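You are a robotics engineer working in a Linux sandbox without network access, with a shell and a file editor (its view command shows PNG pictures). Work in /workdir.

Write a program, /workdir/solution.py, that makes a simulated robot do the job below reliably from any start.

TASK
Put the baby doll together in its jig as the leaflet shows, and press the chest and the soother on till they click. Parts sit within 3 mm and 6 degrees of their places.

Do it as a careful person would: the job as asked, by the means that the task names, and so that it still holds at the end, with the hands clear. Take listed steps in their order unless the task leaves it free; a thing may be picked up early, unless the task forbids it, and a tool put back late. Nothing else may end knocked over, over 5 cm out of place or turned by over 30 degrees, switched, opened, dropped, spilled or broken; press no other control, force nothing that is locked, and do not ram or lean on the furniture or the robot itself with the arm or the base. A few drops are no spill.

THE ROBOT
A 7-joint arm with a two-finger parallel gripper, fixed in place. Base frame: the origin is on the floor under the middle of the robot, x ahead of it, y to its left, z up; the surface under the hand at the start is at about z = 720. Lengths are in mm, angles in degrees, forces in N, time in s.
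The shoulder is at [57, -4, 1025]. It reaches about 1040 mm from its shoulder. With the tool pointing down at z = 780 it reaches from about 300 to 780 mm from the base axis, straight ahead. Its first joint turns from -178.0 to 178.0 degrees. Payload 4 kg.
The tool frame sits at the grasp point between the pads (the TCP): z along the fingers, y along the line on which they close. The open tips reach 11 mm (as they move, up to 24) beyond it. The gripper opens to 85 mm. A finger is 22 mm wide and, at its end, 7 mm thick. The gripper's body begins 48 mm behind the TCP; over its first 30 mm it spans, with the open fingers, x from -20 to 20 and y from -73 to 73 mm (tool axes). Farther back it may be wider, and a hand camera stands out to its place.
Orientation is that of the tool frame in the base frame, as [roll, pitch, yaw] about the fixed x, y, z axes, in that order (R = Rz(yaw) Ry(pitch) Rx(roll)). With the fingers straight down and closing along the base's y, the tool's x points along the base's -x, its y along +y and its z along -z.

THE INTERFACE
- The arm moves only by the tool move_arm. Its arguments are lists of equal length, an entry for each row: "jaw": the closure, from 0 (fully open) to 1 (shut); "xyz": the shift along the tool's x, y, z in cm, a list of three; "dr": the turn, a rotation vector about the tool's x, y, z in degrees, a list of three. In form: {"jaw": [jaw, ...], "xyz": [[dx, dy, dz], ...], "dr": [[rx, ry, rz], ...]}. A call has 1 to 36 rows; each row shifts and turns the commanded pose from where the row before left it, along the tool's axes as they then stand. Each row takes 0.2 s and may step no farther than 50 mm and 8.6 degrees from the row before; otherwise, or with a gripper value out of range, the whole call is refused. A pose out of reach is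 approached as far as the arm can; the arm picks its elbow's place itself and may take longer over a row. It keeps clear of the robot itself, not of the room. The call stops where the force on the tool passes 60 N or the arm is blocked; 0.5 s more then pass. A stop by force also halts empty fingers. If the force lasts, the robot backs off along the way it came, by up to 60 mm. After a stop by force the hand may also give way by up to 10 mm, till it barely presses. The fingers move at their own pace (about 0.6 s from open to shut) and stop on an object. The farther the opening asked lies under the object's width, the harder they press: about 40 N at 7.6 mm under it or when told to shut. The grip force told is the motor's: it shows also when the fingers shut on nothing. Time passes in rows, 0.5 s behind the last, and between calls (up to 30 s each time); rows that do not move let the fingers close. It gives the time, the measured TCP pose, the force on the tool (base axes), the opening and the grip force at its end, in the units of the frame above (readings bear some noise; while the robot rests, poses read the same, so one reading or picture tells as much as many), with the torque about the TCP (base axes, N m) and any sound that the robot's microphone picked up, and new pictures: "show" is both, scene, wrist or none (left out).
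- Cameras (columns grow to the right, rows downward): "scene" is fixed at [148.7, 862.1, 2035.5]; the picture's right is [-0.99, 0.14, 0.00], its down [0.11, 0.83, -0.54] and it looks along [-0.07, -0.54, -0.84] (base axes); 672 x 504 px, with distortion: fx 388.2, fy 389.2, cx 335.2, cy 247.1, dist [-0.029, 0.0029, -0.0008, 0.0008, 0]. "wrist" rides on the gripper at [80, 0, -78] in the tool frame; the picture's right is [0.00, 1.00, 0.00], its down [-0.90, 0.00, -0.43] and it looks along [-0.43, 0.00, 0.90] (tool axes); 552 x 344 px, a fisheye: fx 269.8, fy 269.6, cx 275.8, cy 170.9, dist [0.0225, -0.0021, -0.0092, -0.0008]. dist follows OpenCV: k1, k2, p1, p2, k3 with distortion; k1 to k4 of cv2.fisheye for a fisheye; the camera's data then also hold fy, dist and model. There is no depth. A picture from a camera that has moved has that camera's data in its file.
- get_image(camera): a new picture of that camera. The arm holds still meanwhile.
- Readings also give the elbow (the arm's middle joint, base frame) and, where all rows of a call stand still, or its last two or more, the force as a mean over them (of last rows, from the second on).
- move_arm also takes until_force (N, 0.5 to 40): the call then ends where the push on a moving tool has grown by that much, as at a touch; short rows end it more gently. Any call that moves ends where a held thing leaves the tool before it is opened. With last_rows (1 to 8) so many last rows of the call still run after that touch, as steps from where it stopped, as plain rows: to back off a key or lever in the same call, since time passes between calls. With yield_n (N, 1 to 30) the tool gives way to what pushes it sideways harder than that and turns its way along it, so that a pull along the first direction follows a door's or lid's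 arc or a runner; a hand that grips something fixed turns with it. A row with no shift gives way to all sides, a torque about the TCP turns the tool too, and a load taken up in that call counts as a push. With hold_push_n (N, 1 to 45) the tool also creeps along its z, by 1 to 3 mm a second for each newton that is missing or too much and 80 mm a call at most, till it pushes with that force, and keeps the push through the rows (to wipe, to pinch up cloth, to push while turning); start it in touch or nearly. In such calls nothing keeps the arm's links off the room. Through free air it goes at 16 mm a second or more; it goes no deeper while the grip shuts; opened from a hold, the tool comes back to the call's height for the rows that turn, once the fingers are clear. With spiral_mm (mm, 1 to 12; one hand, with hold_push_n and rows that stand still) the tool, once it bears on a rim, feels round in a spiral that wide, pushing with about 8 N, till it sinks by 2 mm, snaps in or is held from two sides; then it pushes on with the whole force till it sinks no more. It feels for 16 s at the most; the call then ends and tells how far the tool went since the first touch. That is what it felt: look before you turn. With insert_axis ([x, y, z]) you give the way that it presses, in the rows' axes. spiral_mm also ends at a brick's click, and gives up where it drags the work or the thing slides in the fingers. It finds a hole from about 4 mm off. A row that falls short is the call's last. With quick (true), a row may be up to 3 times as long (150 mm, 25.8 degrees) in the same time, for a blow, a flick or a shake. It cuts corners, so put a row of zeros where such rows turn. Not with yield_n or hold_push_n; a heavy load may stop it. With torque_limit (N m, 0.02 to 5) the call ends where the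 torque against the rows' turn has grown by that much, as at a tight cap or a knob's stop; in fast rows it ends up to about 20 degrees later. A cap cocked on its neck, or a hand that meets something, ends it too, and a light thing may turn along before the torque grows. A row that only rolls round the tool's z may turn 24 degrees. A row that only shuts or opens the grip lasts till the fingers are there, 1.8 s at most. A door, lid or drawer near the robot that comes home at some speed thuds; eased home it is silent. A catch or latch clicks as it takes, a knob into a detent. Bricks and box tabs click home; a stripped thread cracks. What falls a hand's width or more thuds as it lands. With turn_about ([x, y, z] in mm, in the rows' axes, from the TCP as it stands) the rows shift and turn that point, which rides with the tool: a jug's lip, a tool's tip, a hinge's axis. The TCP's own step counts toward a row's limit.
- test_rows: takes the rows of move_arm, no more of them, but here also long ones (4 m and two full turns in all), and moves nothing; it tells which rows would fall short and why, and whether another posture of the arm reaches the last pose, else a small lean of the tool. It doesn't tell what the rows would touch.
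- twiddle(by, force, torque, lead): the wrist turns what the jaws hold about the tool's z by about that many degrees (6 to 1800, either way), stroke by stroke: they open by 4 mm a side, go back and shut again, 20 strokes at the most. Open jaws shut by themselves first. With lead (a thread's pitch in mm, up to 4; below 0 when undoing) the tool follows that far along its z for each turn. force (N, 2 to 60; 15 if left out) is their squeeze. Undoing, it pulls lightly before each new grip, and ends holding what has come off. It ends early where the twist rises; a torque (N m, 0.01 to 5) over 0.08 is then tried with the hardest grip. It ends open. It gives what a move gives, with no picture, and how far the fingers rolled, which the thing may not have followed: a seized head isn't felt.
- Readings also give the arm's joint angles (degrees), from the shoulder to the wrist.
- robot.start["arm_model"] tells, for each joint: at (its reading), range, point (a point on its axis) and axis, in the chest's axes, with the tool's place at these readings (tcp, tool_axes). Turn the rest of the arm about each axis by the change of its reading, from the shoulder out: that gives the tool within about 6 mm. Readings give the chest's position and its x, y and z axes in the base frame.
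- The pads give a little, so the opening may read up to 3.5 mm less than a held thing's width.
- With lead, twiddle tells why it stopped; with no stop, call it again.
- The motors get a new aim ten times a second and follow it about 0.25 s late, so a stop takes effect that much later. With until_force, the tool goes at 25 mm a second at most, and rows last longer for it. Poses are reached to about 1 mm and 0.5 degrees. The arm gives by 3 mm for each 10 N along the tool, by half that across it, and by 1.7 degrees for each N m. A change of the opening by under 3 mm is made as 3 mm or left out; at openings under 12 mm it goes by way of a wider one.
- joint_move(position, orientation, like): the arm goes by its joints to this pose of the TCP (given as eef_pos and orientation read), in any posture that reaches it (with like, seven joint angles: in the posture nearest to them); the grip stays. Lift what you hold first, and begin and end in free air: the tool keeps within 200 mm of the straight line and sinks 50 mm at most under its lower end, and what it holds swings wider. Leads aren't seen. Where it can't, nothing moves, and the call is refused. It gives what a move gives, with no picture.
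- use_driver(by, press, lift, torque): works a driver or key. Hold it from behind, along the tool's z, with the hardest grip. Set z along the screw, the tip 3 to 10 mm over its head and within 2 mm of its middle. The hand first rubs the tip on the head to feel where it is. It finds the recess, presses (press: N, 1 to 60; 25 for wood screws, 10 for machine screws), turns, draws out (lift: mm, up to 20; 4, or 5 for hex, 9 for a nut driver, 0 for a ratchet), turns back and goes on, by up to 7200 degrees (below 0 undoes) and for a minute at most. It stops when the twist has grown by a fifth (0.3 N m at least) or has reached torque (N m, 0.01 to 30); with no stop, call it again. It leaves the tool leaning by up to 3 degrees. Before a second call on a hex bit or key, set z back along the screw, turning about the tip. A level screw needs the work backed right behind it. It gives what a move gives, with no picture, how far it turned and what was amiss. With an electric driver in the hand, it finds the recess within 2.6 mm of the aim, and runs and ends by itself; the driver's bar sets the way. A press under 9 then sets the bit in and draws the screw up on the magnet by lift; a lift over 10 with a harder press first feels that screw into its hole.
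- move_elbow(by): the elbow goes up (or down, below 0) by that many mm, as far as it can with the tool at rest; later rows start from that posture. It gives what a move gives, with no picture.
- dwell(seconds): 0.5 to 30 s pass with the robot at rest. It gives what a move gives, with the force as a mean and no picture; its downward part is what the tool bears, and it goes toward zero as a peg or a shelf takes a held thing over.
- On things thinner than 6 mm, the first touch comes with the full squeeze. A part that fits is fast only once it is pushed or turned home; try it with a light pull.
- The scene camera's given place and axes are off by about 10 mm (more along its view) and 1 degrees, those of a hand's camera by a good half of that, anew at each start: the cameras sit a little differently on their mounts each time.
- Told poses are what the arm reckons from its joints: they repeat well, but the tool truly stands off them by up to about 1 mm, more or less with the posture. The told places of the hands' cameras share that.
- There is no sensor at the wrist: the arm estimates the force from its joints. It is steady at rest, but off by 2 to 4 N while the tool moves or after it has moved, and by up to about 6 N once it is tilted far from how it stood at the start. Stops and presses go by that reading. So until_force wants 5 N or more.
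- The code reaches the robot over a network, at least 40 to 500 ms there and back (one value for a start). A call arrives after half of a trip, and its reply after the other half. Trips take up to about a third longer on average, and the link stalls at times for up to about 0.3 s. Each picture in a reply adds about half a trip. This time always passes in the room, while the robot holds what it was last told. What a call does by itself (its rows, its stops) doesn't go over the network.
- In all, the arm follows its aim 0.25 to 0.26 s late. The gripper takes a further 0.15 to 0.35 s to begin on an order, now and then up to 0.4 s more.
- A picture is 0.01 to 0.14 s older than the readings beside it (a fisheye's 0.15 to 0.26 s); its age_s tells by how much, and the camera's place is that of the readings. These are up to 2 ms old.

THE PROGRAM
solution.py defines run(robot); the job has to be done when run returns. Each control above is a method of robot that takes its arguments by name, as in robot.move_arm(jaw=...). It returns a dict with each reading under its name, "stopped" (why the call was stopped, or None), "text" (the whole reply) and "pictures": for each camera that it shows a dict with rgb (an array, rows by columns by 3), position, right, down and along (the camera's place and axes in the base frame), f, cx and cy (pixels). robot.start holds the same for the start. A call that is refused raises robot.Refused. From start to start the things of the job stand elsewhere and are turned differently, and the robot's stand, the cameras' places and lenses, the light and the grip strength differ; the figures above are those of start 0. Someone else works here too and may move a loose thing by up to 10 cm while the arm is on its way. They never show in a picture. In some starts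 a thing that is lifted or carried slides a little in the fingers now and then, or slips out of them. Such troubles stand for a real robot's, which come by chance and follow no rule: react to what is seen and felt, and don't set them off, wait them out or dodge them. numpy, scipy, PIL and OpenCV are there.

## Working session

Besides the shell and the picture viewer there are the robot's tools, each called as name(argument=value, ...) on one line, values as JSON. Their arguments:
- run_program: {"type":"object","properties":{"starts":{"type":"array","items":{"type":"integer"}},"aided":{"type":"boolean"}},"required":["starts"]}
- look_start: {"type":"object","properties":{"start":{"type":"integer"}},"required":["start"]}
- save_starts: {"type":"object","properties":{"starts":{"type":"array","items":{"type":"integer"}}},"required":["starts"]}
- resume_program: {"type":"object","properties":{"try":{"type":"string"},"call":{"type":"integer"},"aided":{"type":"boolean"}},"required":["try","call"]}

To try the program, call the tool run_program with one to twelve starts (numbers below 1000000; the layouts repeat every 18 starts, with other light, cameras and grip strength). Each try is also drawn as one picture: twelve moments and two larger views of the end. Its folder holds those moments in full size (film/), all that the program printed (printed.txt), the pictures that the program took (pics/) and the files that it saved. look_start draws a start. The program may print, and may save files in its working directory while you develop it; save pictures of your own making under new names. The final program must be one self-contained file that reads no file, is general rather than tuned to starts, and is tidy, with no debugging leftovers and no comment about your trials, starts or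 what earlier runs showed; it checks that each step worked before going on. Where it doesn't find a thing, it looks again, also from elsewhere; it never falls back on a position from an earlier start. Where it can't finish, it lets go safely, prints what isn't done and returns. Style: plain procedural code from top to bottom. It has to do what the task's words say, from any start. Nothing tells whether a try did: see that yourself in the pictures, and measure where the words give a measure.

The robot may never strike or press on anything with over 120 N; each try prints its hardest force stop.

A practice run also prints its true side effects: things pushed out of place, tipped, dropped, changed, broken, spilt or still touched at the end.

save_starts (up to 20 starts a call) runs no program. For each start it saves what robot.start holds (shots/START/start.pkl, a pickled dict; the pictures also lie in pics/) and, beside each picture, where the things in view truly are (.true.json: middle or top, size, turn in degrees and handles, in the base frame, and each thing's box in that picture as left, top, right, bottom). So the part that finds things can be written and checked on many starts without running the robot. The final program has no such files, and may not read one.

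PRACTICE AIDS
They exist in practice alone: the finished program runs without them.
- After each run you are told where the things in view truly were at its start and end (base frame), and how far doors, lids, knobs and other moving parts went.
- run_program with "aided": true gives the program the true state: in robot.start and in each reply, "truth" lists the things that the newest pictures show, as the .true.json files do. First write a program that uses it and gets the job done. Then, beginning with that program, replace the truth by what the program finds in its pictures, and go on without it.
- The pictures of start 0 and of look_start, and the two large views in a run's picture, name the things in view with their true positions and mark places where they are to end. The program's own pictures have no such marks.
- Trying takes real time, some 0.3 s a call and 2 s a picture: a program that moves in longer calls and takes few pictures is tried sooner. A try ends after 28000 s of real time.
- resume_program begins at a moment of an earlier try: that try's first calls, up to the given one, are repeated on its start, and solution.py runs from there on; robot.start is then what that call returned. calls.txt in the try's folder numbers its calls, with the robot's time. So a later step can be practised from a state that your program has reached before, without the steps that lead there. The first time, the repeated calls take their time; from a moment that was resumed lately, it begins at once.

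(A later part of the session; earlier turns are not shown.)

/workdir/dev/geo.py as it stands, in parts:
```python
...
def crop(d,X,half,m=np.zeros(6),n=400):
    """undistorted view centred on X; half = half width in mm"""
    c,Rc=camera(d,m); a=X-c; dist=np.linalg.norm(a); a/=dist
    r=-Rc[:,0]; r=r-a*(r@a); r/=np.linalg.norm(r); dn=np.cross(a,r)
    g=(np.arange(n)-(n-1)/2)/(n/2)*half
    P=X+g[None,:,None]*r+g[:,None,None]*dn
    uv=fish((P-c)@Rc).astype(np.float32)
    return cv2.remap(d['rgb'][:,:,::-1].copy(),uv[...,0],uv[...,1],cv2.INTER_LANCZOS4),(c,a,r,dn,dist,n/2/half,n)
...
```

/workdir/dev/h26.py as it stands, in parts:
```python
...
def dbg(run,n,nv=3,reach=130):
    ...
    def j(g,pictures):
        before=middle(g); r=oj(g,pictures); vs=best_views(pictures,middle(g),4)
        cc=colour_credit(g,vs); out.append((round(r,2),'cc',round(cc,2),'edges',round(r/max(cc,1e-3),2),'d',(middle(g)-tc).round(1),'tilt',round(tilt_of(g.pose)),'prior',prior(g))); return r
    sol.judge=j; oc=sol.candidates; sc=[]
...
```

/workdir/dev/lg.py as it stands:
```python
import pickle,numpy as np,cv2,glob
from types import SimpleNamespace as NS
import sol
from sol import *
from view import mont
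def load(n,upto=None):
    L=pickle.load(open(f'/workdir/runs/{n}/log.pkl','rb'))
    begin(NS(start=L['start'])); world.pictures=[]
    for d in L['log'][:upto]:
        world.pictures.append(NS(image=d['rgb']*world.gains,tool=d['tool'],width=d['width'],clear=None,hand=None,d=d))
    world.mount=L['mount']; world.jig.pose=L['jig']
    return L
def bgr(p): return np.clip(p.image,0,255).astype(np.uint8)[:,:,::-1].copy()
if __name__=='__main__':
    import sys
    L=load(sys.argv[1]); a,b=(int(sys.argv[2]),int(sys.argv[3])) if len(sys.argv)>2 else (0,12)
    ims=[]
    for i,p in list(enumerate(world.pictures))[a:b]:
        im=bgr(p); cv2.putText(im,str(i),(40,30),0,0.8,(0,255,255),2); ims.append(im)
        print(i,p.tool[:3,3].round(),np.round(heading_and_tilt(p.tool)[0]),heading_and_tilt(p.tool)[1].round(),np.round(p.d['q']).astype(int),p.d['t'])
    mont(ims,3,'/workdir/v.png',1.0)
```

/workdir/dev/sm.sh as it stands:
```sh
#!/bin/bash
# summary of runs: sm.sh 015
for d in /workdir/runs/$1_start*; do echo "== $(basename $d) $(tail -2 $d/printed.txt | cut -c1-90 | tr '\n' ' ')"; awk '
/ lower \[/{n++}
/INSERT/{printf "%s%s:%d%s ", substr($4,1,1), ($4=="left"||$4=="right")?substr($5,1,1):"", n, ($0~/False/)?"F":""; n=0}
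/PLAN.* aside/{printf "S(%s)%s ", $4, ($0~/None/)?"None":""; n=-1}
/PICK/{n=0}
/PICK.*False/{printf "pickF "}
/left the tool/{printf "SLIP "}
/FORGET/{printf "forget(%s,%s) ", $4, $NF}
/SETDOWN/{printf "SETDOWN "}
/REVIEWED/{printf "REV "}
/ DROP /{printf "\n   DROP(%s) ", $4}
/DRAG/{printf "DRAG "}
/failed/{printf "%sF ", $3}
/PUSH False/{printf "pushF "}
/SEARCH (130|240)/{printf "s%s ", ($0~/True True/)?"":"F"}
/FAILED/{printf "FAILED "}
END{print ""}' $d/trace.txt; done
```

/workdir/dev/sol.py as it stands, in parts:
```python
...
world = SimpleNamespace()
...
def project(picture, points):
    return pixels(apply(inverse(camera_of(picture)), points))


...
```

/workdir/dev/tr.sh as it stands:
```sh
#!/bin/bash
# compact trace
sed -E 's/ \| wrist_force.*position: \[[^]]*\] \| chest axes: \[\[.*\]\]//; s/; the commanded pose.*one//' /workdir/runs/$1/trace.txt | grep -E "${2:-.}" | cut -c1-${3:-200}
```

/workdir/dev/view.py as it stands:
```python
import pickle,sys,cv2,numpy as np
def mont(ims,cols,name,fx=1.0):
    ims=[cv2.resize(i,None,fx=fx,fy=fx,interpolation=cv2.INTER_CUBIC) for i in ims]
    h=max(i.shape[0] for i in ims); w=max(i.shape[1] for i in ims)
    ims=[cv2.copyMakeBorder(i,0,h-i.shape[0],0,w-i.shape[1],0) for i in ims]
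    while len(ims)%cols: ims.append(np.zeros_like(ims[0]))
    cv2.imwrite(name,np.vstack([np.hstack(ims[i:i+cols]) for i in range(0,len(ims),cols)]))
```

run_program(starts=[42,43,50,47,48,49,51,52], aided=true)

```text
start 42: the program ran to its end; ended at 1356 s after 590 calls; force stops 0; side effects: none; picture: runs/024_start42/film.png
truly, at the start (base frame, mm): doll back middle [563.0, 486.0, 732.0], turned 44.0 degrees; right doll leg middle [494.0, -65.0, 736.0], turned -52.0 degrees; right doll arm middle [778.0, 294.0, 729.0], turned -150.0 degrees; left doll leg middle [637.0, -76.0, 736.0], turned -110.0 degrees; left doll arm middle [533.0, 244.0, 729.0], turned 157.0 degrees; doll head middle [408.0, 320.0, 750.0], turned 30.0 degrees; steel weight middle [676.0, 217.0, 745.0], turned 133.0 degrees; steel weight middle [781.0, 215.0, 733.0], turned 69.0 degrees; voice drum middle [573.0, -100.0, 733.0], turned 13.0 degrees; doll chest middle [696.0, 394.0, 728.0], turned 17.0 degrees; soother middle [657.0, 14.0, 728.0], turned 133.0 degrees
truly, at the end (base frame, mm): doll back middle [658.0, 193.0, 745.0], turned -89.0 degrees; right doll leg middle [639.0, 118.0, 752.0], turned -90.0 degrees; right doll arm middle [610.0, 230.0, 748.0], turned -89.0 degrees; left doll leg middle [678.0, 118.0, 752.0], turned -90.0 degrees; left doll arm middle [705.0, 230.0, 748.0], turned -89.0 degrees; doll head middle [656.0, 261.0, 756.0], turned -89.0 degrees; doll chest middle [658.0, 193.0, 760.0], turned -88.0 degrees; soother middle [656.0, 249.0, 786.0], turned 135.0 degrees; leaflet middle [927.0, 185.0, 853.0], turned -90.0 degrees; parts holder middle [738.0, -45.0, 726.0], turned -90.0 degrees; headboard middle [648.0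, -195.0, 773.0], turned -90.0 degrees; footboard middle [648.0, -245.0, 773.0], turned -90.0 degrees
The doll is together; the chest and the soother have clicked.
cpu 79 sim 1355.5 pics 183

start 43: the program ran to its end; ended at 445 s after 177 calls; force stops 0; side effects: none; picture: runs/024_start43/film.png
truly, at the start (base frame, mm): doll back middle [388.0, 96.0, 732.0], turned -72.0 degrees; right doll leg middle [472.0, -136.0, 736.0], turned -129.0 degrees; right doll arm middle [496.0, 109.0, 729.0], turned -71.0 degrees; left doll leg middle [651.0, -181.0, 736.0], turned -117.0 degrees; left doll arm middle [677.0, 248.0, 729.0], turned -69.0 degrees; doll head middle [576.0, 262.0, 750.0], turned 6.0 degrees; steel weight middle [606.0, -22.0, 738.0], turned -94.0 degrees; steel weight middle [697.0, -293.0, 733.0], turned 135.0 degrees; voice drum middle [794.0, -332.0, 733.0], turned 59.0 degrees; doll chest middle [742.0, 399.0, 728.0], turned 64.0 degrees; soother middle [582.0, -161.0, 728.0], turned -54.0 degrees
truly, at the end (base frame, mm): doll back middle [658.0, 43.0, 745.0], turned -90.0 degrees; right doll leg middle [472.0, -136.0, 736.0], turned -129.0 degrees; right doll arm middle [496.0, 109.0, 729.0], turned -71.0 degrees; left doll leg middle [651.0, -181.0, 736.0], turned -117.0 degrees; left doll arm middle [677.0, 248.0, 729.0], turned -69.0 degrees; doll head middle [576.0, 262.0, 750.0], turned 6.0 degrees; steel weight middle [654.0, 35.0, 751.0], turned -3.0 degrees; steel weight middle [697.0, -293.0, 733.0], turned 135.0 degrees; voice drum middle [794.0, -332.0, 733.0], turned 59.0 degrees; doll chest middle [742.0, 399.0, 728.0], turned 64.0 degrees; soother middle [582.0, -161.0, 728.0], turned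 -54.0 degrees; leaflet middle [882.0, 88.0, 853.0], turned -91.0 degrees
truly, parts that move: brown carton back bottom flap turns from 90 (shut) to 0 (open) degrees: 0 at the start, 0 to 0 on the way, 0 at the end; brown carton right bottom flap turns from 90 (shut) to 0 (open) degrees: -0 at the start, -0 to -0 on the way, -0 at the end; brown carton right wall turns from 90 (shut) to 0 (open) degrees: 2 at the start, 2 to 2 on the way, 2 at the end
Not done: not in place: weight, weight, drum, right leg, left leg, right arm, left arm, head, chest, soother.
cpu 50 sim 445.1 pics 73

start 50: the program ran to its end; ended at 1671 s after 685 calls; force stops 0; side effects: none; picture: runs/024_start50/film.png
truly, at the start (base frame, mm): doll back middle [561.0, 430.0, 732.0], turned 79.0 degrees; right doll leg middle [580.0, -75.0, 736.0], turned 121.0 degrees; right doll arm middle [511.0, 152.0, 729.0], turned -125.0 degrees; left doll leg middle [699.0, -31.0, 736.0], turned -98.0 degrees; left doll arm middle [562.0, 304.0, 729.0], turned -38.0 degrees; doll head middle [659.0, 385.0, 750.0], turned 96.0 degrees; steel weight middle [852.0, -138.0, 728.0], turned 90.0 degrees; steel weight middle [530.0, 64.0, 733.0], turned -148.0 degrees; voice drum middle [757.0, -75.0, 733.0], turned -126.0 degrees; doll chest middle [869.0, 434.0, 728.0], turned -100.0 degrees; soother middle [758.0, 183.0, 734.0], turned 18.0 degrees
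truly, at the end (base frame, mm): doll back middle [709.0, 192.0, 745.0], turned -90.0 degrees; right doll leg middle [689.0, 117.0, 752.0], turned -90.0 degrees; right doll arm middle [661.0, 228.0, 748.0], turned -89.0 degrees; left doll leg middle [729.0, 118.0, 752.0], turned -90.0 degrees; left doll arm middle [756.0, 229.0, 748.0], turned -90.0 degrees; doll head middle [709.0, 260.0, 756.0], turned -90.0 degrees; doll chest middle [709.0, 192.0, 760.0], turned -90.0 degrees; soother middle [709.0, 248.0, 786.0], turned 18.0 degrees; leaflet middle [972.0, 88.0, 853.0], turned -93.0 degrees; parts holder middle [794.0, -56.0, 726.0], turned -87.0 degrees; headboard middle [698.0, -195.0, 773.0], turned -90.0 degrees; footboard middle [698.0, -245.0, 773.0], turned -90.0 degrees
The doll is together; the chest and the soother have clicked.
cpu 92 sim 1671.1 pics 214

start 47: the program ran to its end; ended at 2166 s after 857 calls; force stops 0; side effects: none; picture: runs/024_start47/film.png
truly, at the start (base frame, mm): doll back middle [414.0, 201.0, 732.0], turned -121.0 degrees; right doll leg middle [449.0, -68.0, 736.0], turned -30.0 degrees; right doll arm middle [512.0, 37.0, 729.0], turned 171.0 degrees; left doll leg middle [619.0, -183.0, 736.0], turned -108.0 degrees; left doll arm middle [769.0, 154.0, 729.0], turned -21.0 degrees; doll head middle [562.0, 372.0, 750.0], turned -117.0 degrees; steel weight middle [774.0, 5.0, 733.0], turned 13.0 degrees; voice drum middle [687.0, -78.0, 733.0], turned 3.0 degrees; doll chest middle [656.0, 278.0, 728.0], turned 95.0 degrees; soother middle [877.0, -114.0, 728.0], turned -129.0 degrees
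truly, at the end (base frame, mm): doll back middle [658.0, 93.0, 745.0], turned -89.0 degrees; right doll leg middle [638.0, 18.0, 752.0], turned -90.0 degrees; right doll arm middle [610.0, 129.0, 748.0], turned -88.0 degrees; left doll leg middle [677.0, 18.0, 752.0], turned -91.0 degrees; left doll arm middle [705.0, 130.0, 748.0], turned -90.0 degrees; doll head middle [657.0, 160.0, 756.0], turned -90.0 degrees; doll chest middle [658.0, 93.0, 760.0], turned -90.0 degrees; soother middle [657.0, 148.0, 786.0], turned -70.0 degrees; parts holder middle [740.0, -144.0, 726.0], turned -91.0 degrees; leaflet middle [941.0, 157.0, 853.0], turned -87.0 degrees; headboard middle [648.0, -295.0, 773.0], turned -90.0 degrees; footboard middle [648.0, -345.0, 773.0], turned -90.0 degrees
The doll is together; the chest and the soother have clicked.
cpu 114 sim 2165.8 pics 300

start 48: the program ran to its end; ended at 1448 s after 710 calls; force stops 0; side effects: none; picture: runs/024_start48/film.png
truly, at the start (base frame, mm): doll back middle [496.0, 416.0, 732.0], turned -33.0 degrees; right doll leg middle [432.0, 10.0, 736.0], turned -43.0 degrees; right doll arm middle [743.0, 326.0, 729.0], turned -61.0 degrees; left doll leg middle [582.0, -64.0, 736.0], turned -107.0 degrees; left doll arm middle [518.0, 305.0, 729.0], turned 61.0 degrees; doll head middle [556.0, 102.0, 750.0], turned 83.0 degrees; steel weight middle [535.0, 174.0, 733.0], turned 10.0 degrees; steel weight middle [668.0, -30.0, 733.0], turned -93.0 degrees; voice drum middle [637.0, 203.0, 739.0], turned 74.0 degrees; doll chest middle [798.0, 481.0, 728.0], turned 138.0 degrees; soother middle [775.0, 79.0, 728.0], turned 41.0 degrees; headboard middle [648.0, -245.0, 773.0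], turned -90.0 degrees; parts holder middle [738.0, -95.0, 726.0], turned -90.0 degrees; footboard middle [648.0, -295.0, 773.0], turned -90.0 degrees
truly, at the end (base frame, mm): doll back middle [658.0, 143.0, 745.0], turned -90.0 degrees; right doll leg middle [638.0, 69.0, 752.0], turned -91.0 degrees; right doll arm middle [610.0, 179.0, 748.0], turned -87.0 degrees; left doll leg middle [677.0, 69.0, 752.0], turned -91.0 degrees; left doll arm middle [706.0, 180.0, 748.0], turned -90.0 degrees; doll head middle [658.0, 211.0, 756.0], turned -90.0 degrees; doll chest middle [658.0, 143.0, 760.0], turned -90.0 degrees; soother middle [658.0, 199.0, 786.0], turned 147.0 degrees; leaflet middle [919.0, 170.0, 853.0], turned -92.0 degrees; parts holder middle [738.0, -95.0, 726.0], turned -90.0 degrees
The doll is together; the chest and the soother have clicked.
cpu 95 sim 1447.5 pics 207

start 49: the program ran to its end; ended at 1710 s after 701 calls; force stops 0; side effects: none; picture: runs/024_start49/film.png
truly, at the start (base frame, mm): doll back middle [873.0, 245.0, 732.0], turned -176.0 degrees; right doll leg middle [485.0, -160.0, 736.0], turned 102.0 degrees; right doll arm middle [443.0, 139.0, 729.0], turned -35.0 degrees; left doll leg middle [607.0, -281.0, 736.0], turned -124.0 degrees; left doll arm middle [574.0, 234.0, 729.0], turned 118.0 degrees; doll head middle [534.0, -2.0, 750.0], turned -31.0 degrees; steel weight middle [587.0, -200.0, 733.0], turned 107.0 degrees; steel weight middle [637.0, -367.0, 733.0], turned 118.0 degrees; voice drum middle [579.0, -102.0, 738.0], turned 22.0 degrees; doll chest middle [685.0, 160.0, 728.0], turned 64.0 degrees; soother middle [794.0, -349.0, 728.0], turned 168.0 degrees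; headboard middle [648.0, -445.0, 773.0], turned -90.0 degrees; footboard middle [648.0, -495.0, 773.0], turned -90.0 degrees; spindle middle [618.0, -545.0, 767.0], turned -90.0 degrees
truly, at the end (base frame, mm): doll back middle [658.0, -57.0, 745.0], turned -90.0 degrees; right doll leg middle [638.0, -131.0, 752.0], turned -90.0 degrees; right doll arm middle [611.0, -20.0, 748.0], turned -89.0 degrees; left doll leg middle [678.0, -132.0, 752.0], turned -90.0 degrees; left doll arm middle [706.0, -20.0, 748.0], turned -91.0 degrees; doll head middle [658.0, 10.0, 756.0], turned -90.0 degrees; doll chest middle [658.0, -57.0, 760.0], turned -90.0 degrees; soother middle [658.0, -2.0, 786.0], turned -116.0 degrees; leaflet middle [912.0, -62.0, 853.0], turned -95.0 degrees; parts holder middle [738.0, -295.0, 726.0], turned -90.0 degrees; headboard middle [648.0, -445.0, 773.0], turned -90.0 degrees; footboard middle [648.0, -495.0, 773.0], turned -90.0 degrees
The doll is together; the chest and the soother have clicked.
cpu 94 sim 1710.1 pics 204

start 51: the program ran to its end; ended at 1572 s after 704 calls; force stops 0; side effects: none; picture: runs/024_start51/film.png
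truly, at the start (base frame, mm): doll back middle [743.0, 327.0, 732.0], turned -134.0 degrees; right doll leg middle [759.0, 12.0, 736.0], turned -78.0 degrees; right doll arm middle [492.0, 319.0, 729.0], turned 114.0 degrees; left doll leg middle [610.0, -196.0, 736.0], turned -60.0 degrees; left doll arm middle [445.0, -11.0, 729.0], turned 165.0 degrees; doll head middle [583.0, 353.0, 750.0], turned 77.0 degrees; steel weight middle [705.0, -109.0, 733.0], turned 103.0 degrees; voice drum middle [521.0, -243.0, 733.0], turned 91.0 degrees; doll chest middle [483.0, 162.0, 728.0], turned 58.0 degrees; soother middle [516.0, -69.0, 728.0], turned -91.0 degrees
truly, at the end (base frame, mm): doll back middle [659.0, 43.0, 745.0], turned -91.0 degrees; right doll leg middle [638.0, -32.0, 752.0], turned -91.0 degrees; right doll arm middle [611.0, 79.0, 748.0], turned -89.0 degrees; left doll leg middle [678.0, -33.0, 752.0], turned -90.0 degrees; left doll arm middle [707.0, 78.0, 748.0], turned -91.0 degrees; doll head middle [659.0, 110.0, 756.0], turned -90.0 degrees; doll chest middle [659.0, 43.0, 760.0], turned -90.0 degrees; soother middle [659.0, 99.0, 786.0], turned -92.0 degrees; leaflet middle [909.0, 29.0, 853.0], turned -90.0 degrees; parts holder middle [747.0, -185.0, 726.0], turned -84.0 degrees; headboard middle [648.0, -345.0, 773.0], turned -90.0 degrees; footboard middle [648.0, -395.0, 773.0], turned -90.0 degrees
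The doll is together; the chest and the soother have clicked.
cpu 84 sim 1572.4 pics 245

start 52: the program ran to its end; ended at 496 s after 182 calls; force stops 0; side effects: none; picture: runs/024_start52/film.png
truly, at the start (base frame, mm): doll back middle [436.0, 303.0, 732.0], turned 138.0 degrees; right doll leg middle [474.0, 164.0, 736.0], turned 151.0 degrees; right doll arm middle [483.0, 436.0, 729.0], turned -176.0 degrees; left doll leg middle [582.0, -120.0, 736.0], turned -78.0 degrees; left doll arm middle [674.0, 367.0, 729.0], turned -89.0 degrees; doll head middle [581.0, 337.0, 750.0], turned -119.0 degrees; steel weight middle [640.0, 210.0, 739.0], turned 50.0 degrees; steel weight middle [554.0, -36.0, 733.0], turned -148.0 degrees; voice drum middle [802.0, -189.0, 733.0], turned 123.0 degrees; doll chest middle [675.0, 457.0, 728.0], turned 156.0 degrees; soother middle [598.0, -42.0, 728.0], turned 106.0 degrees; headboard middle [648.0, -245.0, 773.0], turned -90.0 degrees; footboard middle [648.0, -295.0, 773.0], turned -90.0 degrees; spindle middle [618.0, -345.0, 767.0], turned -90.0 degrees; spindle middle [618.0, -391.0, 767.0], turned -90.0 degrees; spindle middle [678.0, -345.0, 767.0], turned -90.0 degrees
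truly, at the end (base frame, mm): doll back middle [658.0, 142.0, 745.0], turned -90.0 degrees; right doll leg middle [395.0, 187.0, 736.0], turned 153.0 degrees; right doll arm middle [483.0, 436.0, 729.0], turned -176.0 degrees; left doll leg middle [582.0, -120.0, 736.0], turned -78.0 degrees; left doll arm middle [674.0, 367.0, 729.0], turned -89.0 degrees; doll head middle [581.0, 337.0, 750.0], turned -119.0 degrees; steel weight middle [640.0, 210.0, 739.0], turned 50.0 degrees; steel weight middle [631.0, 76.0, 744.0], turned 136.0 degrees; voice drum middle [802.0, -189.0, 733.0], turned 123.0 degrees; doll chest middle [675.0, 457.0, 728.0], turned 156.0 degrees; soother middle [598.0, -42.0, 728.0], turned 106.0 degrees; parts holder middle [738.0, -95.0, 726.0], turned -90.0 degrees; leaflet middle [903.0, 171.0, 853.0], turned -88.0 degrees; headboard middle [648.0, -245.0, 773.0], turned -90.0 degrees; footboard middle [648.0, -295.0, 773.0], turned -90.0 degrees
Not done: not in place: weight, weight, drum, right leg, left leg, right arm, left arm, head, chest, soother.
cpu 50 sim 496.2 pics 80
```

```bash
cd /workdir; dev/sm.sh 024; grep -h "WEND.*level" runs/024_*/trace.txt | cut -c1-120 | awk '{print $4, $6, $7,$8,$9, $NF}' | sort | uniq | head -70; dev/tr.sh 024_start43 "" 170 | tail -32; dev/tr.sh 024_start52 "" 170 | tail -36
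```

```text
== 024_start42 The doll is together; the chest and the soother have clicked. cpu 79 sim 1355.5 pics 183 
s S(weight) 
   DROP(weight) forget(weight,transfer) s s REV b:1 s S(weight) s S(weight) s S(weight) w:1 
   DROP(weight) forget(weight,transfer) s REV s S(weight) s w:1 d:1 rl:1 ll:1 S(right) ra:1 la:1 h:1 c:1 s:1 
== 024_start43 Not done: not in place: weight, weight, drum, right leg, left leg, right arm, left arm, he cpu 50 sim 445.1 pics 73 
b:1 
   DROP(weight) forget(weight,transfer) s REV s S(weight)None forget(weight,slide_free) DRAG sF forget(weight,examine) sF FAILED 
== 024_start47 The doll is together; the chest and the soother have clicked. cpu 114 sim 2165.8 pics 300 
b:1 pickF s s REV 
   DROP(weight) forget(weight,transfer) sF forget(weight,examine) s s s REV s S(weight) pickF s s REV s S(weight) s S(weight) S(weight) s S(weight) w:1 
   DROP(weight) forget(weight,transfer) s s REV w:1 s S(drum) pickF s REV s S(drum) pickF s REV s S(drum) d:1 rl:1 ll:1 ra:3 la:1 h:1 c:1 s:1 
== 024_start48 The doll is together; the chest and the soother have clicked. cpu 95 sim 1447.5 pics 207 
s S(drum) b:1 
   DROP(weight) forget(weight,transfer) s REV w:1 
   DROP(weight) forget(weight,transfer) s s s REV s S(weight) pickF REV s S(weight) s S(weight) s S(weight) w:9F w:9 d:1 rl:1 ll:1 ra:1 la:1 h:1 S(chest) c:1 s:1 
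== 024_start49 The doll is together; the chest and the soother have clicked. cpu 94 sim 1710.1 pics 204 
sF forget(back,examine) s S(back) b:1 
   DROP(weight) forget(weight,transfer) s s REV s S(weight) s S(weight) s S(weight) w:1 
   DROP(weight) forget(weight,transfer) s s REV s S(weight) s S(weight) s S(weight) w:1 s S(drum) d:1 rl:1 ll:1 S(head) ra:1 S(left) la:1 h:1 c:1 s:1 
== 024_start50 The doll is together; the chest and the soother have clicked. cpu 92 sim 1671.1 pics 214 
S(soother) b:1 
   DROP(weight) forget(weight,transfer) s s s REV s S(weight) S(weight) s S(weight) w:1 s S(weight) 
   DROP(weight) forget(weight,transfer) s REV s S(weight) s S(weight) SLIP CARRYF forget(weight,transfer) s REV s S(weight) w:1 d:1 rl:1 ll:1 ra:1 la:1 h:1 S(chest)None forget(chest,slide_free) DRAG s c:1 s:1 
== 024_start51 The doll is together; the chest and the soother have clicked. cpu 84 sim 1572.4 pics 245 
s S(weight) 
   DROP(weight) forget(weight,transfer) s REV b:1 s S(weight) pickF REV s S(weight) pickF REV s S(weight) pickF REV s S(weight) S(weight) s S(weight) w:1 
   DROP(weight) forget(weight,transfer) s REV w:1 d:1 rl:1 ll:1 ra:1 la:1 h:1 c:1 s:1 
== 024_start52 Not done: not in place: weight, weight, drum, right leg, left leg, right arm, left arm, he cpu 50 sim 496.2 pics 80 
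b:1 
   DROP(weight) forget(weight,transfer) s s s sF forget(weight,examine) s s sF forget(right,examine) s REV s s s s FAILED 
False 13.45 [13.57, 13.9] ERR 0
False 13.45 [13.63, 14.43] ERR 0
False 13.45 [13.65, 14.03] ERR 0
False 13.45 [13.73, 14.15] ERR 0
False 13.45 [13.75, 14.1] ERR 0
False 13.45 [13.87, 13.92] ERR 0
False 13.45 [13.92, 14.0] ERR 0
False 13.45 [14.45, 14.08] ERR 0
False 13.55 [13.25, 14.35]  14.35]
False 13.55 [13.32, 13.67] ERR 0
False 13.55 [13.33, 14.03, 13.52] 0
False 13.55 [13.37, 14.05] ERR 0
False 13.55 [13.38, 15.08]  15.08]
False 13.55 [13.55, 13.48] ERR 0
False 13.55 [13.58, 14.07] ERR 0
False 13.55 [13.58, 14.12] ERR 0
False 13.55 [13.6, 13.67] ERR 0
False 13.55 [13.6, 13.73] ERR 0
False 13.55 [13.63, 13.77] ERR 0
False 13.55 [13.63, 13.82] ERR 0
False 13.55 [13.65, 13.42] ERR 0
False 13.55 [13.68, 13.7] ERR 0
False 13.55 [13.77, 13.8] ERR 0
False 13.55 [13.8, 13.8] ERR 0
False 13.55 [13.82, 14.37] ERR 0
False 13.55 [13.83, 13.83] ERR 0
False 13.55 [13.9, 13.9] ERR 0
False 13.55 [13.9, 14.23] ERR 0
False 13.55 [13.95, 14.45] ERR 0
False 13.55 [14.0, 13.95] ERR 0
False 13.55 [14.02, 13.37] ERR 0
False 13.55 [14.02, 14.43, 13.97] 0
False 13.55 [14.12, 13.75] ERR 0
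False 13.55 [14.13, 14.22] ERR 0
False 13.55 [14.13, 14.58] ERR 0
False 13.55 [14.27, 14.68] ERR 0
False 13.55 [14.33, 14.6] ERR 0
False 13.55 [14.37, 14.87, 14.17] 0
False 13.55 [14.42, 14.58] ERR 0
True 13.45 [12.63, 13.25, 12.87] 180
True 13.45 [12.82, 13.13]  13.13]
True 13.45 [13.0, 13.1] ERR 180
True 13.45 [13.02, 13.35, 13.2] 180
True 13.45 [13.13, 13.78, 13.13] 180
True 13.45 [13.33, 13.17, 13.02] 180
True 13.45 [13.37, 13.43] ERR 180
True 13.45 [13.4, 13.17, 13.18] 180
[281 p42]   fit refit left arm 2 sc 0.96 mv [-0.1, 0.2, 0.5] [-0.6, -1.9, -0.0] ERR [-0.2, -0.9, -0.4] yaw -0.2 truetilt 0
[281 p42]   fit set_level left arm 2 sc 0.96 mv [0.0, -0.0, -0.0] [0.0, 0.0, 0.0] ERR [-0.2, -0.9, 0.1] yaw -0.2 truetilt 0
[281 p42] EXAM left arm True level at [677.0, 247.0, 729.0] tilt 0
[289 p44]   fit refit head 2 sc 0.94 mv [0.1, -0.1, 1.3] [0.4, -1.3, 0.1] ERR [0.9, -0.5, -0.5] yaw 0.3 truetilt 0
[289 p44]   fit set_level head 2 sc 0.94 mv [0.0, 0.0, 0.0] [-0.0, -0.0, 0.0] ERR [0.9, -0.5, -0.6] yaw 0.3 truetilt 0
[289 p44] EXAM head True level at [577.0, 262.0, 749.0] tilt 0
[302 p46]   fit refit chest 2 sc 0.94 mv [-0.2, 0.2, 0.4] [-0.3, -0.5, 0.0] ERR [-0.2, -0.2, -0.5] yaw -0.4 truetilt 0
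[302 p46]   fit set_level chest 2 sc 0.88 mv [0.0, -0.0, -0.0] [-0.0, -0.0, -0.1] ERR [-0.2, -0.3, 0.4] yaw -0.5 truetilt 0
[302 p46] EXAM chest True level at [742.0, 399.0, 728.0] tilt 0
[311 p48]   fit refit soother 2 sc 0.96 mv [0.2, 0.3, 1.2] [1.9, -1.2, 0.0] ERR [0.3, 0.3, 0.3] yaw  truetilt 0
[311 p48]   fit set_level soother 2 sc 0.97 mv [-0.0, -0.0, 0.0] [0.0, -0.0, -0.0] ERR [0.3, 0.3, 0.3] yaw  truetilt 0
[311 p48] EXAM soother True level at [582.0, -161.0, 728.0] tilt 0
[319 p50]   fit set_level back 2 sc 0.89 mv [0.0, -0.4, 0.0] [-0.0, -0.0, 0.8] ERR [0.1, -0.3, 0.1] yaw 0.3 truetilt 0
[319 p50] REVIEWED weight
[327 p52]   fit refit weight 2 sc 0.71 mv [-0.1, 0.5, 1.4] [2.3, -0.1, 0.1] ERR [-0.1, 0.8, 0.7] yaw  truetilt 75
[332 p53] SEARCH 130 True True 1s weight True t78 ERR [-0.1, 0.4, -0.6] yaw  truetilt 75
[332 p53]   fit refit weight 3 sc 0.68 mv [-0.1, 0.1, 0.3] [1.9, -0.1, 0.3] ERR [-0.1, 0.5, -0.4] yaw  truetilt 75
[332 p53]   WEND False  13.55 [13.05, 10.45, 15.22] ERR [-0.1, 0.5, -0.4] yaw  truetilt 75
[332 p53] EXAM weight True  at [647.0, 33.0, 751.0] tilt 76
[332 p53] PLAN weight aside 2.7s None
[345 p53]   lower [0.21, -0.6, -0.11] F [0.8, -1.2, 3.3] w 0.0
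[350 p53] FORGET weight slide_free
[350 p53] DRAG weight
[360 p56] SEARCH 130 True False 1s weight False t76 ERR [-1.3, -0.9, -0.4] yaw  truetilt 90
[360 p56] FORGET weight examine
[375 p59] SEARCH 240 True False 3s weight False t76 ERR [-1.3, -0.9, -0.4] yaw  truetilt 90
[399 p65] SEARCH 480 False False 2s weight False t76 ERR [-1.3, -0.9, -0.4] yaw  truetilt 90
[399 p65] SEARCH 480 True False 4s weight False t76 ERR [-1.3, -0.9, -0.4] yaw  truetilt 90
[434 p72] SEARCH 480 False False 4s weight False t76 ERR [-1.3, -0.9, -0.4] yaw  truetilt 90
[434 p72] SEARCH 480 True False 6s weight False t76 ERR [-1.3, -0.9, -0.4] yaw  truetilt 90
[434 p72] EXAM weight False  at [653.0, 34.0, 751.0] tilt 76
[434 p72] FAILED weight
[322 p48] SEARCH 130 True False 4s right leg False t0 ERR [79.1, -23.4, -0.8] yaw -2.1 truetilt 0
[322 p48] FORGET right leg examine
[338 p51] SEARCH 240 True True 7s right leg True t0 ERR [0.6, -0.3, -0.7] yaw -0.2 truetilt 0
[355 p53]   fit refit right leg 2 sc 0.95 mv [-0.6, 0.1, 0.3] [0.2, -0.2, -0.1] ERR [0.0, -0.2, -0.5] yaw -0.3 truetilt 0
[355 p53]   fit set_level right leg 2 sc 0.95 mv [-0.0, 0.0, 0.0] [0.0, 0.0, -0.0] ERR [-0.0, -0.2, -0.8] yaw -0.4 truetilt 0
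[355 p53] EXAM right leg True level at [395.0, 187.0, 735.0] tilt 0
[369 p55]   fit refit left leg 2 sc 0.95 mv [0.5, 0.0, 1.1] [-1.2, 1.0, 0.1] ERR [-0.1, -0.4, -0.8] yaw 0.4 truetilt 0
[369 p55]   fit set_level left leg 2 sc 0.96 mv [0.0, -0.0, 0.0] [-0.0, -0.0, 0.0] ERR [-0.1, -0.4, -0.8] yaw 0.4 truetilt 0
[369 p55] EXAM left leg True level at [582.0, -120.0, 735.0] tilt 0
[384 p57]   fit refit right arm 2 sc 0.87 mv [0.0, 0.2, 0.4] [0.1, 2.0, 0.3] ERR [-0.5, -0.3, -0.4] yaw 0.0 truetilt 0
[384 p57]   fit set_level right arm 2 sc 0.86 mv [0.0, 0.1, -0.0] [0.0, -0.0, -0.0] ERR [-0.5, -0.2, 0.0] yaw -0.0 truetilt 0
[384 p57] EXAM right arm True level at [482.0, 436.0, 729.0] tilt 0
[394 p59]   fit refit left arm 2 sc 0.95 mv [-0.0, 0.4, 1.2] [0.0, -0.7, 0.4] ERR [0.2, -0.9, -0.1] yaw 0.3 truetilt 0
[394 p59]   fit set_level left arm 2 sc 0.96 mv [-0.0, 0.0, -0.0] [0.0, 0.0, 0.0] ERR [0.2, -0.9, 0.0] yaw 0.3 truetilt 0
[394 p59] EXAM left arm True level at [674.0, 366.0, 729.0] tilt 0
[403 p61]   fit refit head 2 sc 0.93 mv [-0.0, 0.4, 1.1] [0.4, -0.4, -0.2] ERR [-0.1, -0.4, -0.7] yaw 0.1 truetilt 0
[403 p61]   fit set_level head 2 sc 0.94 mv [0.0, 0.0, -0.0] [-0.0, 0.0, -0.0] ERR [-0.1, -0.4, -0.6] yaw 0.0 truetilt 0
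[403 p61] EXAM head True level at [581.0, 337.0, 749.0] tilt 0
[413 p63]   fit refit chest 2 sc 0.95 mv [-0.2, 0.7, 0.6] [-0.7, -1.0, 0.2] ERR [0.1, 0.5, -0.2] yaw -0.1 truetilt 0
[413 p63]   fit set_level chest 2 sc 0.91 mv [0.0, -0.0, -0.0] [-0.0, -0.0, -0.1] ERR [0.1, 0.5, 0.4] yaw -0.2 truetilt 0
[413 p63] EXAM chest True level at [675.0, 457.0, 728.0] tilt 0
[423 p65]   fit refit soother 2 sc 0.99 mv [0.3, 0.4, 1.4] [1.9, -0.2, 0.0] ERR [-0.7, -0.2, 0.6] yaw  truetilt 0
[423 p65]   fit set_level soother 2 sc 0.99 mv [-0.0, 0.0, 0.0] [0.0, -0.0, -0.0] ERR [-0.7, -0.2, 0.2] yaw  truetilt 0
[423 p65] EXAM soother True level at [597.0, -42.0, 728.0] tilt 0
[433 p67]   fit set_level back 2 sc 0.92 mv [-0.0, 0.1, -0.0] [0.0, -0.0, -0.1] ERR [0.1, 0.5, -0.0] yaw -0.1 truetilt 0
[433 p67] REVIEWED weight
[442 p69]   fit refit weight 2 sc 0.49 mv [0.5, -2.3, -7.5] [0.0, -0.0, -0.0] ERR [-7.4, 8.7, -8.1] yaw  truetilt 90
[448 p70] SEARCH 130 True True 1s weight True t89 ERR [-1.4, -24.1, 17.7] yaw  truetilt 10
[457 p72]   fit refit weight 2 sc 0.36 mv [-3.0, -0.3, 5.8] [1.8, 0.4, 2.2] ERR [-4.4, -24.5, 23.4] yaw  truetilt 10
[463 p73] SEARCH 130 True True 1s weight True t93 ERR [-4.4, 2.6, -6.8] yaw  truetilt 90
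[473 p75]   fit refit weight 2 sc 0.61 mv [3.5, 0.9, -0.7] [3.1, -4.2, -2.9] ERR [-0.9, 3.5, -7.5] yaw  truetilt 90
[479 p76] SEARCH 130 True True 1s weight True t89 ERR [4.0, -19.9, 10.7] yaw  truetilt 10
[488 p78]   fit refit weight 2 sc 0.42 mv [1.3, 0.2, 1.1] [-1.6, 0.0, 1.7] ERR [5.3, -19.7, 11.8] yaw  truetilt 10
[494 p79] SEARCH 130 True True 1s weight True t93 ERR [-1.7, 1.1, -10.8] yaw  truetilt 90
[494 p79] EXAM weight False  at [629.0, 77.0, 733.0] tilt 93
[494 p79] FAILED weight
```

```bash
cd /workdir/dev; cat > crop.py <<'EOF'
# crop.py run:x,y,z:k:k  -> zoomed crops round a point
from lg import *
import sys
ims=[]
for a in sys.argv[1:]:
    r,c,*ks=a.split(':'); L=load(r); c=np.array(eval(c),float)
    for k in ks:
        p=world.pictures[int(k)]; u,v=project(p,c); im=cv2.getRectSubPix(bgr(p),(130,110),(float(u),float(v)))
        im=cv2.resize(im,None,fx=3,fy=3,interpolation=cv2.INTER_CUBIC); cv2.putText(im,r[4:]+' '+k,(5,20),0,0.6,(0,255,255),2); ims.append(im)
mont(ims,4,'/workdir/v.png',1.0)
EOF
python3 crop.py 024_start43:654,35,751:51:53:54:55:56:58 024_start52:631,76,744:68:69:70:77:78:79; cd ..; dev/tr.sh 024_start52 "weight" 150 | head -40
```

```text
[155 p22]   fit refit weight 2 sc 0.88 mv [0.3, -0.2, 0.3] [0.1, -0.1, -0.0] ERR [0.2, -0.3, -0.5] yaw  truetilt 0
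[155 p22]   fit set_level weight 2 sc 0.85 mv [0.0, 0.0, -0.0] [0.0, -0.0, 0.0] ERR [0.2, -0.3, 0.1] yaw  truetilt 0
[170 p24] EXAM weight True level at [554.0, -36.0, 733.0] tilt 0
[170 p24] PLAN weight doll 3.4s cost 0 pick [554.0, -36.0, 765.0] h60 t0 grip [0.0, 0.0, 45.1] place [669.0, 127.0, 781.0] h60 t0 parttilt 0
[182 p25]   fit still_there weight 1 sc 0.88 mv [-0.1, 0.5, -0.0] [-0.0, -0.0, 0.0] ERR [0.1, 0.2, 0.1] yaw  truetilt 0
[188 p25] PICK weight True w 16.0 f 33.3
[194 p25] DROP weight [645.0, 92.0, 786.0]
[202 p25] FORGET weight transfer
[217 p28] SEARCH 130 True True 1s weight True t89 ERR [3.1, -23.2, 17.5] yaw  truetilt 10
[226 p30]   fit refit weight 2 sc 0.46 mv [-0.6, 3.1, -0.5] [-7.6, 0.0, -2.4] ERR [2.5, -20.1, 17.0] yaw  truetilt 10
[231 p31] SEARCH 130 True True 1s weight True t85 ERR [-2.5, 2.4, -7.8] yaw  truetilt 90
[242 p33]   fit refit weight 2 sc 0.57 mv [2.3, 0.7, 0.6] [0.8, -0.3, -3.2] ERR [-0.2, 3.2, -7.2] yaw  truetilt 90
[248 p34] SEARCH 130 True True 1s weight True t90 ERR [5.3, -18.3, 9.3] yaw  truetilt 10
[257 p36]   fit refit weight 2 sc 0.46 mv [0.1, -0.3, 0.6] [4.6, -0.0, 2.5] ERR [5.5, -18.6, 9.9] yaw  truetilt 10
[263 p37] SEARCH 130 True False 1s weight False t85 ERR [5.5, -18.6, 9.9] yaw  truetilt 10
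[263 p37] FORGET weight examine
[274 p40] SEARCH 240 True True 3s weight True t0 ERR [-7.9, 11.0, -0.6] yaw  truetilt 90
[274 p40] EXAM weight False  at [623.0, 87.0, 743.0] tilt 0
[286 p42]   fit refit weight 2 sc 0.69 mv [-0.1, 0.3, 0.3] [-0.0, -0.0, -0.0] ERR [-2.1, -0.5, -0.2] yaw  truetilt 10
[292 p43] SEARCH 130 True True 1s weight True t0 ERR [-2.1, -0.6, -0.3] yaw  truetilt 10
[292 p43]   fit refit weight 3 sc 0.66 mv [0.1, 0.0, 0.1] [-0.0, -0.1, 0.0] ERR [-2.0, -0.6, -0.2] yaw  truetilt 10
[292 p43] EXAM weight True  at [638.0, 209.0, 739.0] tilt 0
[433 p67] REVIEWED weight
[442 p69]   fit refit weight 2 sc 0.49 mv [0.5, -2.3, -7.5] [0.0, -0.0, -0.0] ERR [-7.4, 8.7, -8.1] yaw  truetilt 90
[448 p70] SEARCH 130 True True 1s weight True t89 ERR [-1.4, -24.1, 17.7] yaw  truetilt 10
[457 p72]   fit refit weight 2 sc 0.36 mv [-3.0, -0.3, 5.8] [1.8, 0.4, 2.2] ERR [-4.4, -24.5, 23.4] yaw  truetilt 10
[463 p73] SEARCH 130 True True 1s weight True t93 ERR [-4.4, 2.6, -6.8] yaw  truetilt 90
[473 p75]   fit refit weight 2 sc 0.61 mv [3.5, 0.9, -0.7] [3.1, -4.2, -2.9] ERR [-0.9, 3.5, -7.5] yaw  truetilt 90
[479 p76] SEARCH 130 True True 1s weight True t89 ERR [4.0, -19.9, 10.7] yaw  truetilt 10
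[488 p78]   fit refit weight 2 sc 0.42 mv [1.3, 0.2, 1.1] [-1.6, 0.0, 1.7] ERR [5.3, -19.7, 11.8] yaw  truetilt 10
[494 p79] SEARCH 130 True True 1s weight True t93 ERR [-1.7, 1.1, -10.8] yaw  truetilt 90
[494 p79] EXAM weight False  at [629.0, 77.0, 733.0] tilt 93
[494 p79] FAILED weight
```

View /workdir/v.png

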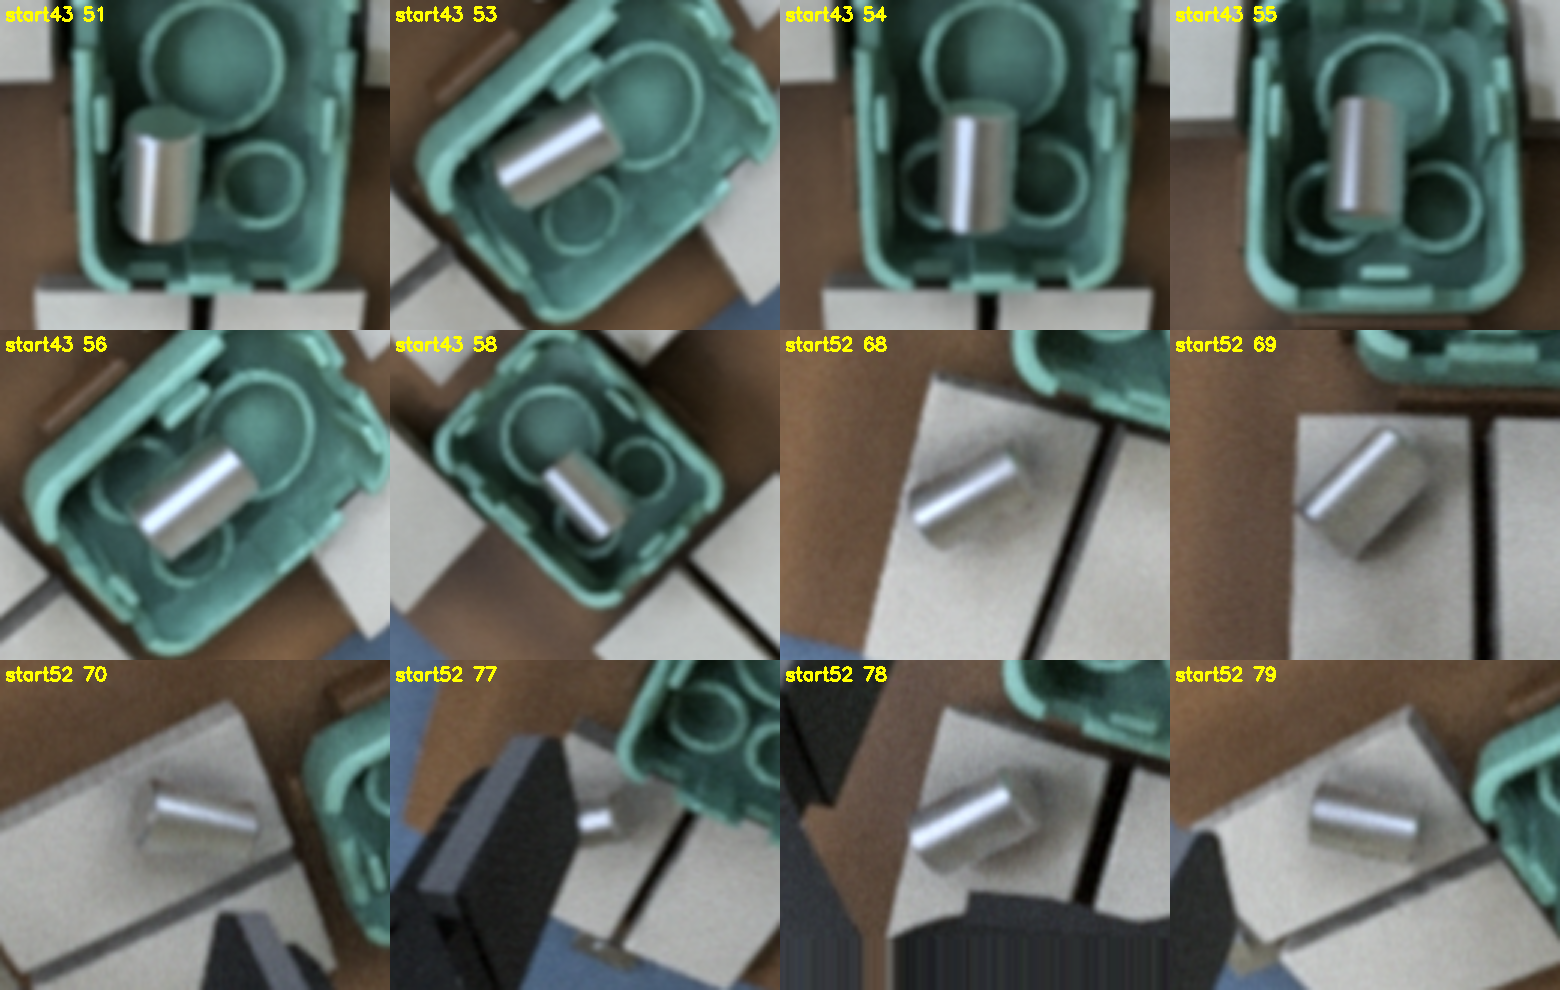

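```bash
cd /workdir; for f in runs/01[5-9]*/trace.txt runs/02*/trace.txt; do awk '/PICK .* True/{k=$4; if(k=="left"||k=="right")k=$5; print "pick",k} /left the tool/{print "slip",k}' $f; done | sort | uniq -c; grep -h "left the tool" runs/01[5-9]*/trace.txt runs/02*/trace.txt | sed -E 's/STOP.*\] at/at/' | cut -c1-100 | head -50
cd dev; sed -i "s/^for a in ((.*/if __name__=='__main__':\n  for a in (('024_start43',56),('024_start52',28),('024_start52',70),('024_start52',79)): dbg(*a)/" h26.py; sed -i "s/'prior',prior(g))/'prior',prior(g),afloat_or_buried(g))/" h26.py; python3 h26.py
```

```text
    151 pick arm
     95 pick back
     78 pick chest
    121 pick drum
     81 pick head
    148 pick leg
    144 pick soother
    367 pick weight
      4 slip arm
      6 slip back
      2 slip chest
      1 slip drum
      2 slip leg
      4 slip soother
     15 slip weight
[666 p67]   send g at [509.0, -181.0, 772.0] F [0.6, -1.2, -0.7] w 44.1
[155 p21]   send g at [640.0, -246.0, 806.0] F [0.2, 0.0, -2.4] w 1.1
[299 p35]   send g at [574.0, -156.0, 796.0] F [-0.2, 0.2, -2.4] w 1.7
[294 p48]   send g at [651.0, -77.0, 789.0] F [0.1, 1.5, 0.5] w 0.0
[533 p71]   send g at [718.0, 206.0, 765.0] F [-0.6, -0.6, -1.0] w 3.6
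[510 p71]   send pick_up at [764.0, 284.0, 758.0] F [-1.1, -0.9, 2.4] w 36.7
[237 p30]   send g at [583.0, -106.0, 801.0] F [0.5, -1.6, -0.6] w 2.4
[177 p23]   send g at [607.0, 108.0, 814.0] F [1.3, 0.3, 0.4] w 44.0
[1083 p118]   send g at [555.0, 229.0, 766.0] F [-1.0, -0.4, 0.1] w 0.0
[443 p63]   send g at [641.0, -202.0, 807.0] F [0.5, 0.7, 0.3] w 8.3
[102 p15]   send g at [603.0, 136.0, 785.0] F [-2.6, -0.9, -1.2] w 43.6
[2182 p344]   send g at [459.0, -210.0, 759.0] F [2.3, 0.6, -1.6] w 0.0
[95 p15]   send g at [596.0, 56.0, 785.0] F [0.4, 0.3, 0.5] w 43.7
[123 p18]   send g at [601.0, 190.0, 772.0] F [0.2, -0.4, 0.3] w 1.6
[401 p60]   send g at [637.0, 61.0, 815.0] F [0.2, 1.1, -0.5] w 1.6
[1050 p147]   send g at [526.0, 240.0, 795.0] F [-1.1, -0.4, -1.1] w 4.0
[1247 p174]   send g at [511.0, 15.0, 769.0] F [-1.1, -0.2, 1.1] w 3.6
[184 p23]   send g at [613.0, 90.0, 813.0] F [0.6, -0.9, -1.5] w 44.1
[234 p31]   send g at [672.0, -46.0, 798.0] F [-0.7, -0.8, -0.9] w 2.8
[617 p87]   send g at [623.0, 177.0, 765.0] F [-1.2, 0.9, 0.8] w 5.2
[591 p97]   send transfer at [616.0, 55.0, 793.0] F [-1.0, 1.2, 0.0] w 12.0
[1389 p211]   send lower at [505.0, 119.0, 761.0] F [-0.4, -0.9, -2.1] w 0.0
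[299 p50]   send g at [537.0, 153.0, 776.0] F [-0.4, 0.1, -1.3] w 1.6
[511 p82]   send lower at [668.0, -73.0, 786.0] F [-0.6, 0.3, -0.5] w 2.9
[513 p68]   send g at [657.0, -26.0, 813.0] F [-1.2, -0.2, 0.2] w 1.3
[422 p60]   send g at [584.0, 222.0, 803.0] F [0.8, -0.8, -0.2] w 2.4
[898 p129]   send g at [514.0, 272.0, 773.0] F [-0.2, 0.4, 1.6] w 11.6
[1123 p154]   send g at [506.0, 264.0, 774.0] F [-0.5, 1.2, -0.5] w 2.4
[1465 p207]   send g at [743.0, 398.0, 805.0] F [-1.6, 1.2, -0.5] w 43.3
[1536 p217]   send g at [744.0, 399.0, 844.0] F [-2.3, 1.2, 0.5] w 43.3
[298 p53]   send transfer at [783.0, -68.0, 792.0] F [1.1, 0.9, 1.4] w 2.7
[457 p82]   send g at [715.0, -100.0, 801.0] F [-0.8, 1.2, 0.8] w 12.4
[186 p22]   send g at [707.0, 190.0, 785.0] F [-0.4, 0.8, -0.1] w 43.2
[864 p113]   send g at [505.0, -205.0, 765.0] F [-2.2, 0.6, 2.2] w 1.5
024_start43 56 False [-1.3 -0.9 -0.4]
   [(0.85, array([ 0.,  1., -5.]), 90), (0.56, array([ 93., -76.,  -5.]), 90), (0.56, array([113., -46.,  -5.]), 90), (0.54, array([113., -64.,  -5.]), 90), (0.53, array([117., -31., -11.]), 90), (0.52, array([-19.,  98.,   6.]), 0)]
     0.98 cc 0.74 edges 1.32 d [ 0.3 -0.2 -0.1] tilt 87 prior 0.88 False
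     0.95 cc 0.74 edges 1.28 d [ 0.3 -0.2 -0.1] tilt 88 prior 0.88 False
     0.33 cc 0.72 edges 0.45 d [-0.1 -6.1 -6.8] tilt 0 prior 1 False
     0.26 cc 0.74 edges 0.35 d [  0.7 120.4 -25.8] tilt 0 prior 0.45 True
024_start52 28 True [ 12.1 110.8  12.5]
   [(0.65, array([ -7., 127.,  25.]), 0), (0.62, array([ 4., -2., -4.]), 90), (0.61, array([ 20., 128.,  -5.]), 0), (0.59, array([  8., 113.,  13.]), 0), (0.57, array([ 11., 110.,   8.]), 90), (0.57, array([107., 124.,  20.]), 90)]
     0.71 cc 0.9 edges 0.79 d [ 12.1 110.8  12.5] tilt 89 prior 0.88 False
     0.62 cc 0.95 edges 0.65 d [ 4.  -1.9  0.1] tilt 91 prior 0.88 False
     0.49 cc 0.83 edges 0.6 d [-12.2  79.5  46.3] tilt 88 prior 0.88 True
     0.45 cc 0.94 edges 0.48 d [ 16.9 125.3  -3. ] tilt 0 prior 1 False
024_start52 70 True [  8.8 111.2  11.2]
   [(0.64, array([-13., 126.,  25.]), 0), (0.6, array([-4.,  4., -4.]), 90), (0.55, array([  9., 111.,   8.]), 90), (0.54, array([ 23., -66.,   7.]), 0), (0.53, array([-12.,  90.,  32.]), 90), (0.51, array([ -4.,  16., -16.]), 90)]
     0.7 cc 0.89 edges 0.79 d [  8.8 111.2  11.2] tilt 89 prior 0.88 False
     0.6 cc 0.97 edges 0.62 d [-2.3  6.  -9.7] tilt 84 prior 0.88 False
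     0.58 cc 0.85 edges 0.68 d [-7.6 95.7 28.7] tilt 93 prior 0.88 False
     0.43 cc 0.98 edges 0.44 d [-7.6  9.  -8.3] tilt 0 prior 1 False
024_start52 79 True [ -1.6   0.8 -11. ]
   [(0.7, array([-1.,  0., -4.]), 90), (0.61, array([ -2.,  18., -16.]), 90), (0.56, array([-17.,  15.,   2.]), 90), (0.54, array([ 22., 185.,  13.]), 0), (0.54, array([109., 101., -16.]), 90), (0.53, array([-22.,  27.,  13.]), 0)]
     0.67 cc 0.95 edges 0.7 d [ -1.6   0.8 -11. ] tilt 93 prior 0.88 False
     0.5 cc 0.98 edges 0.51 d [13.9  9.4  1.6] tilt 90 prior 0.88 False
     0.4 cc 1.0 edges 0.4 d [102.   99.2 -19.9] tilt 90 prior 0.88 True
     0.34 cc 0.92 edges 0.37 d [17.1 20.4 10.8] tilt 0 prior 1 False
```

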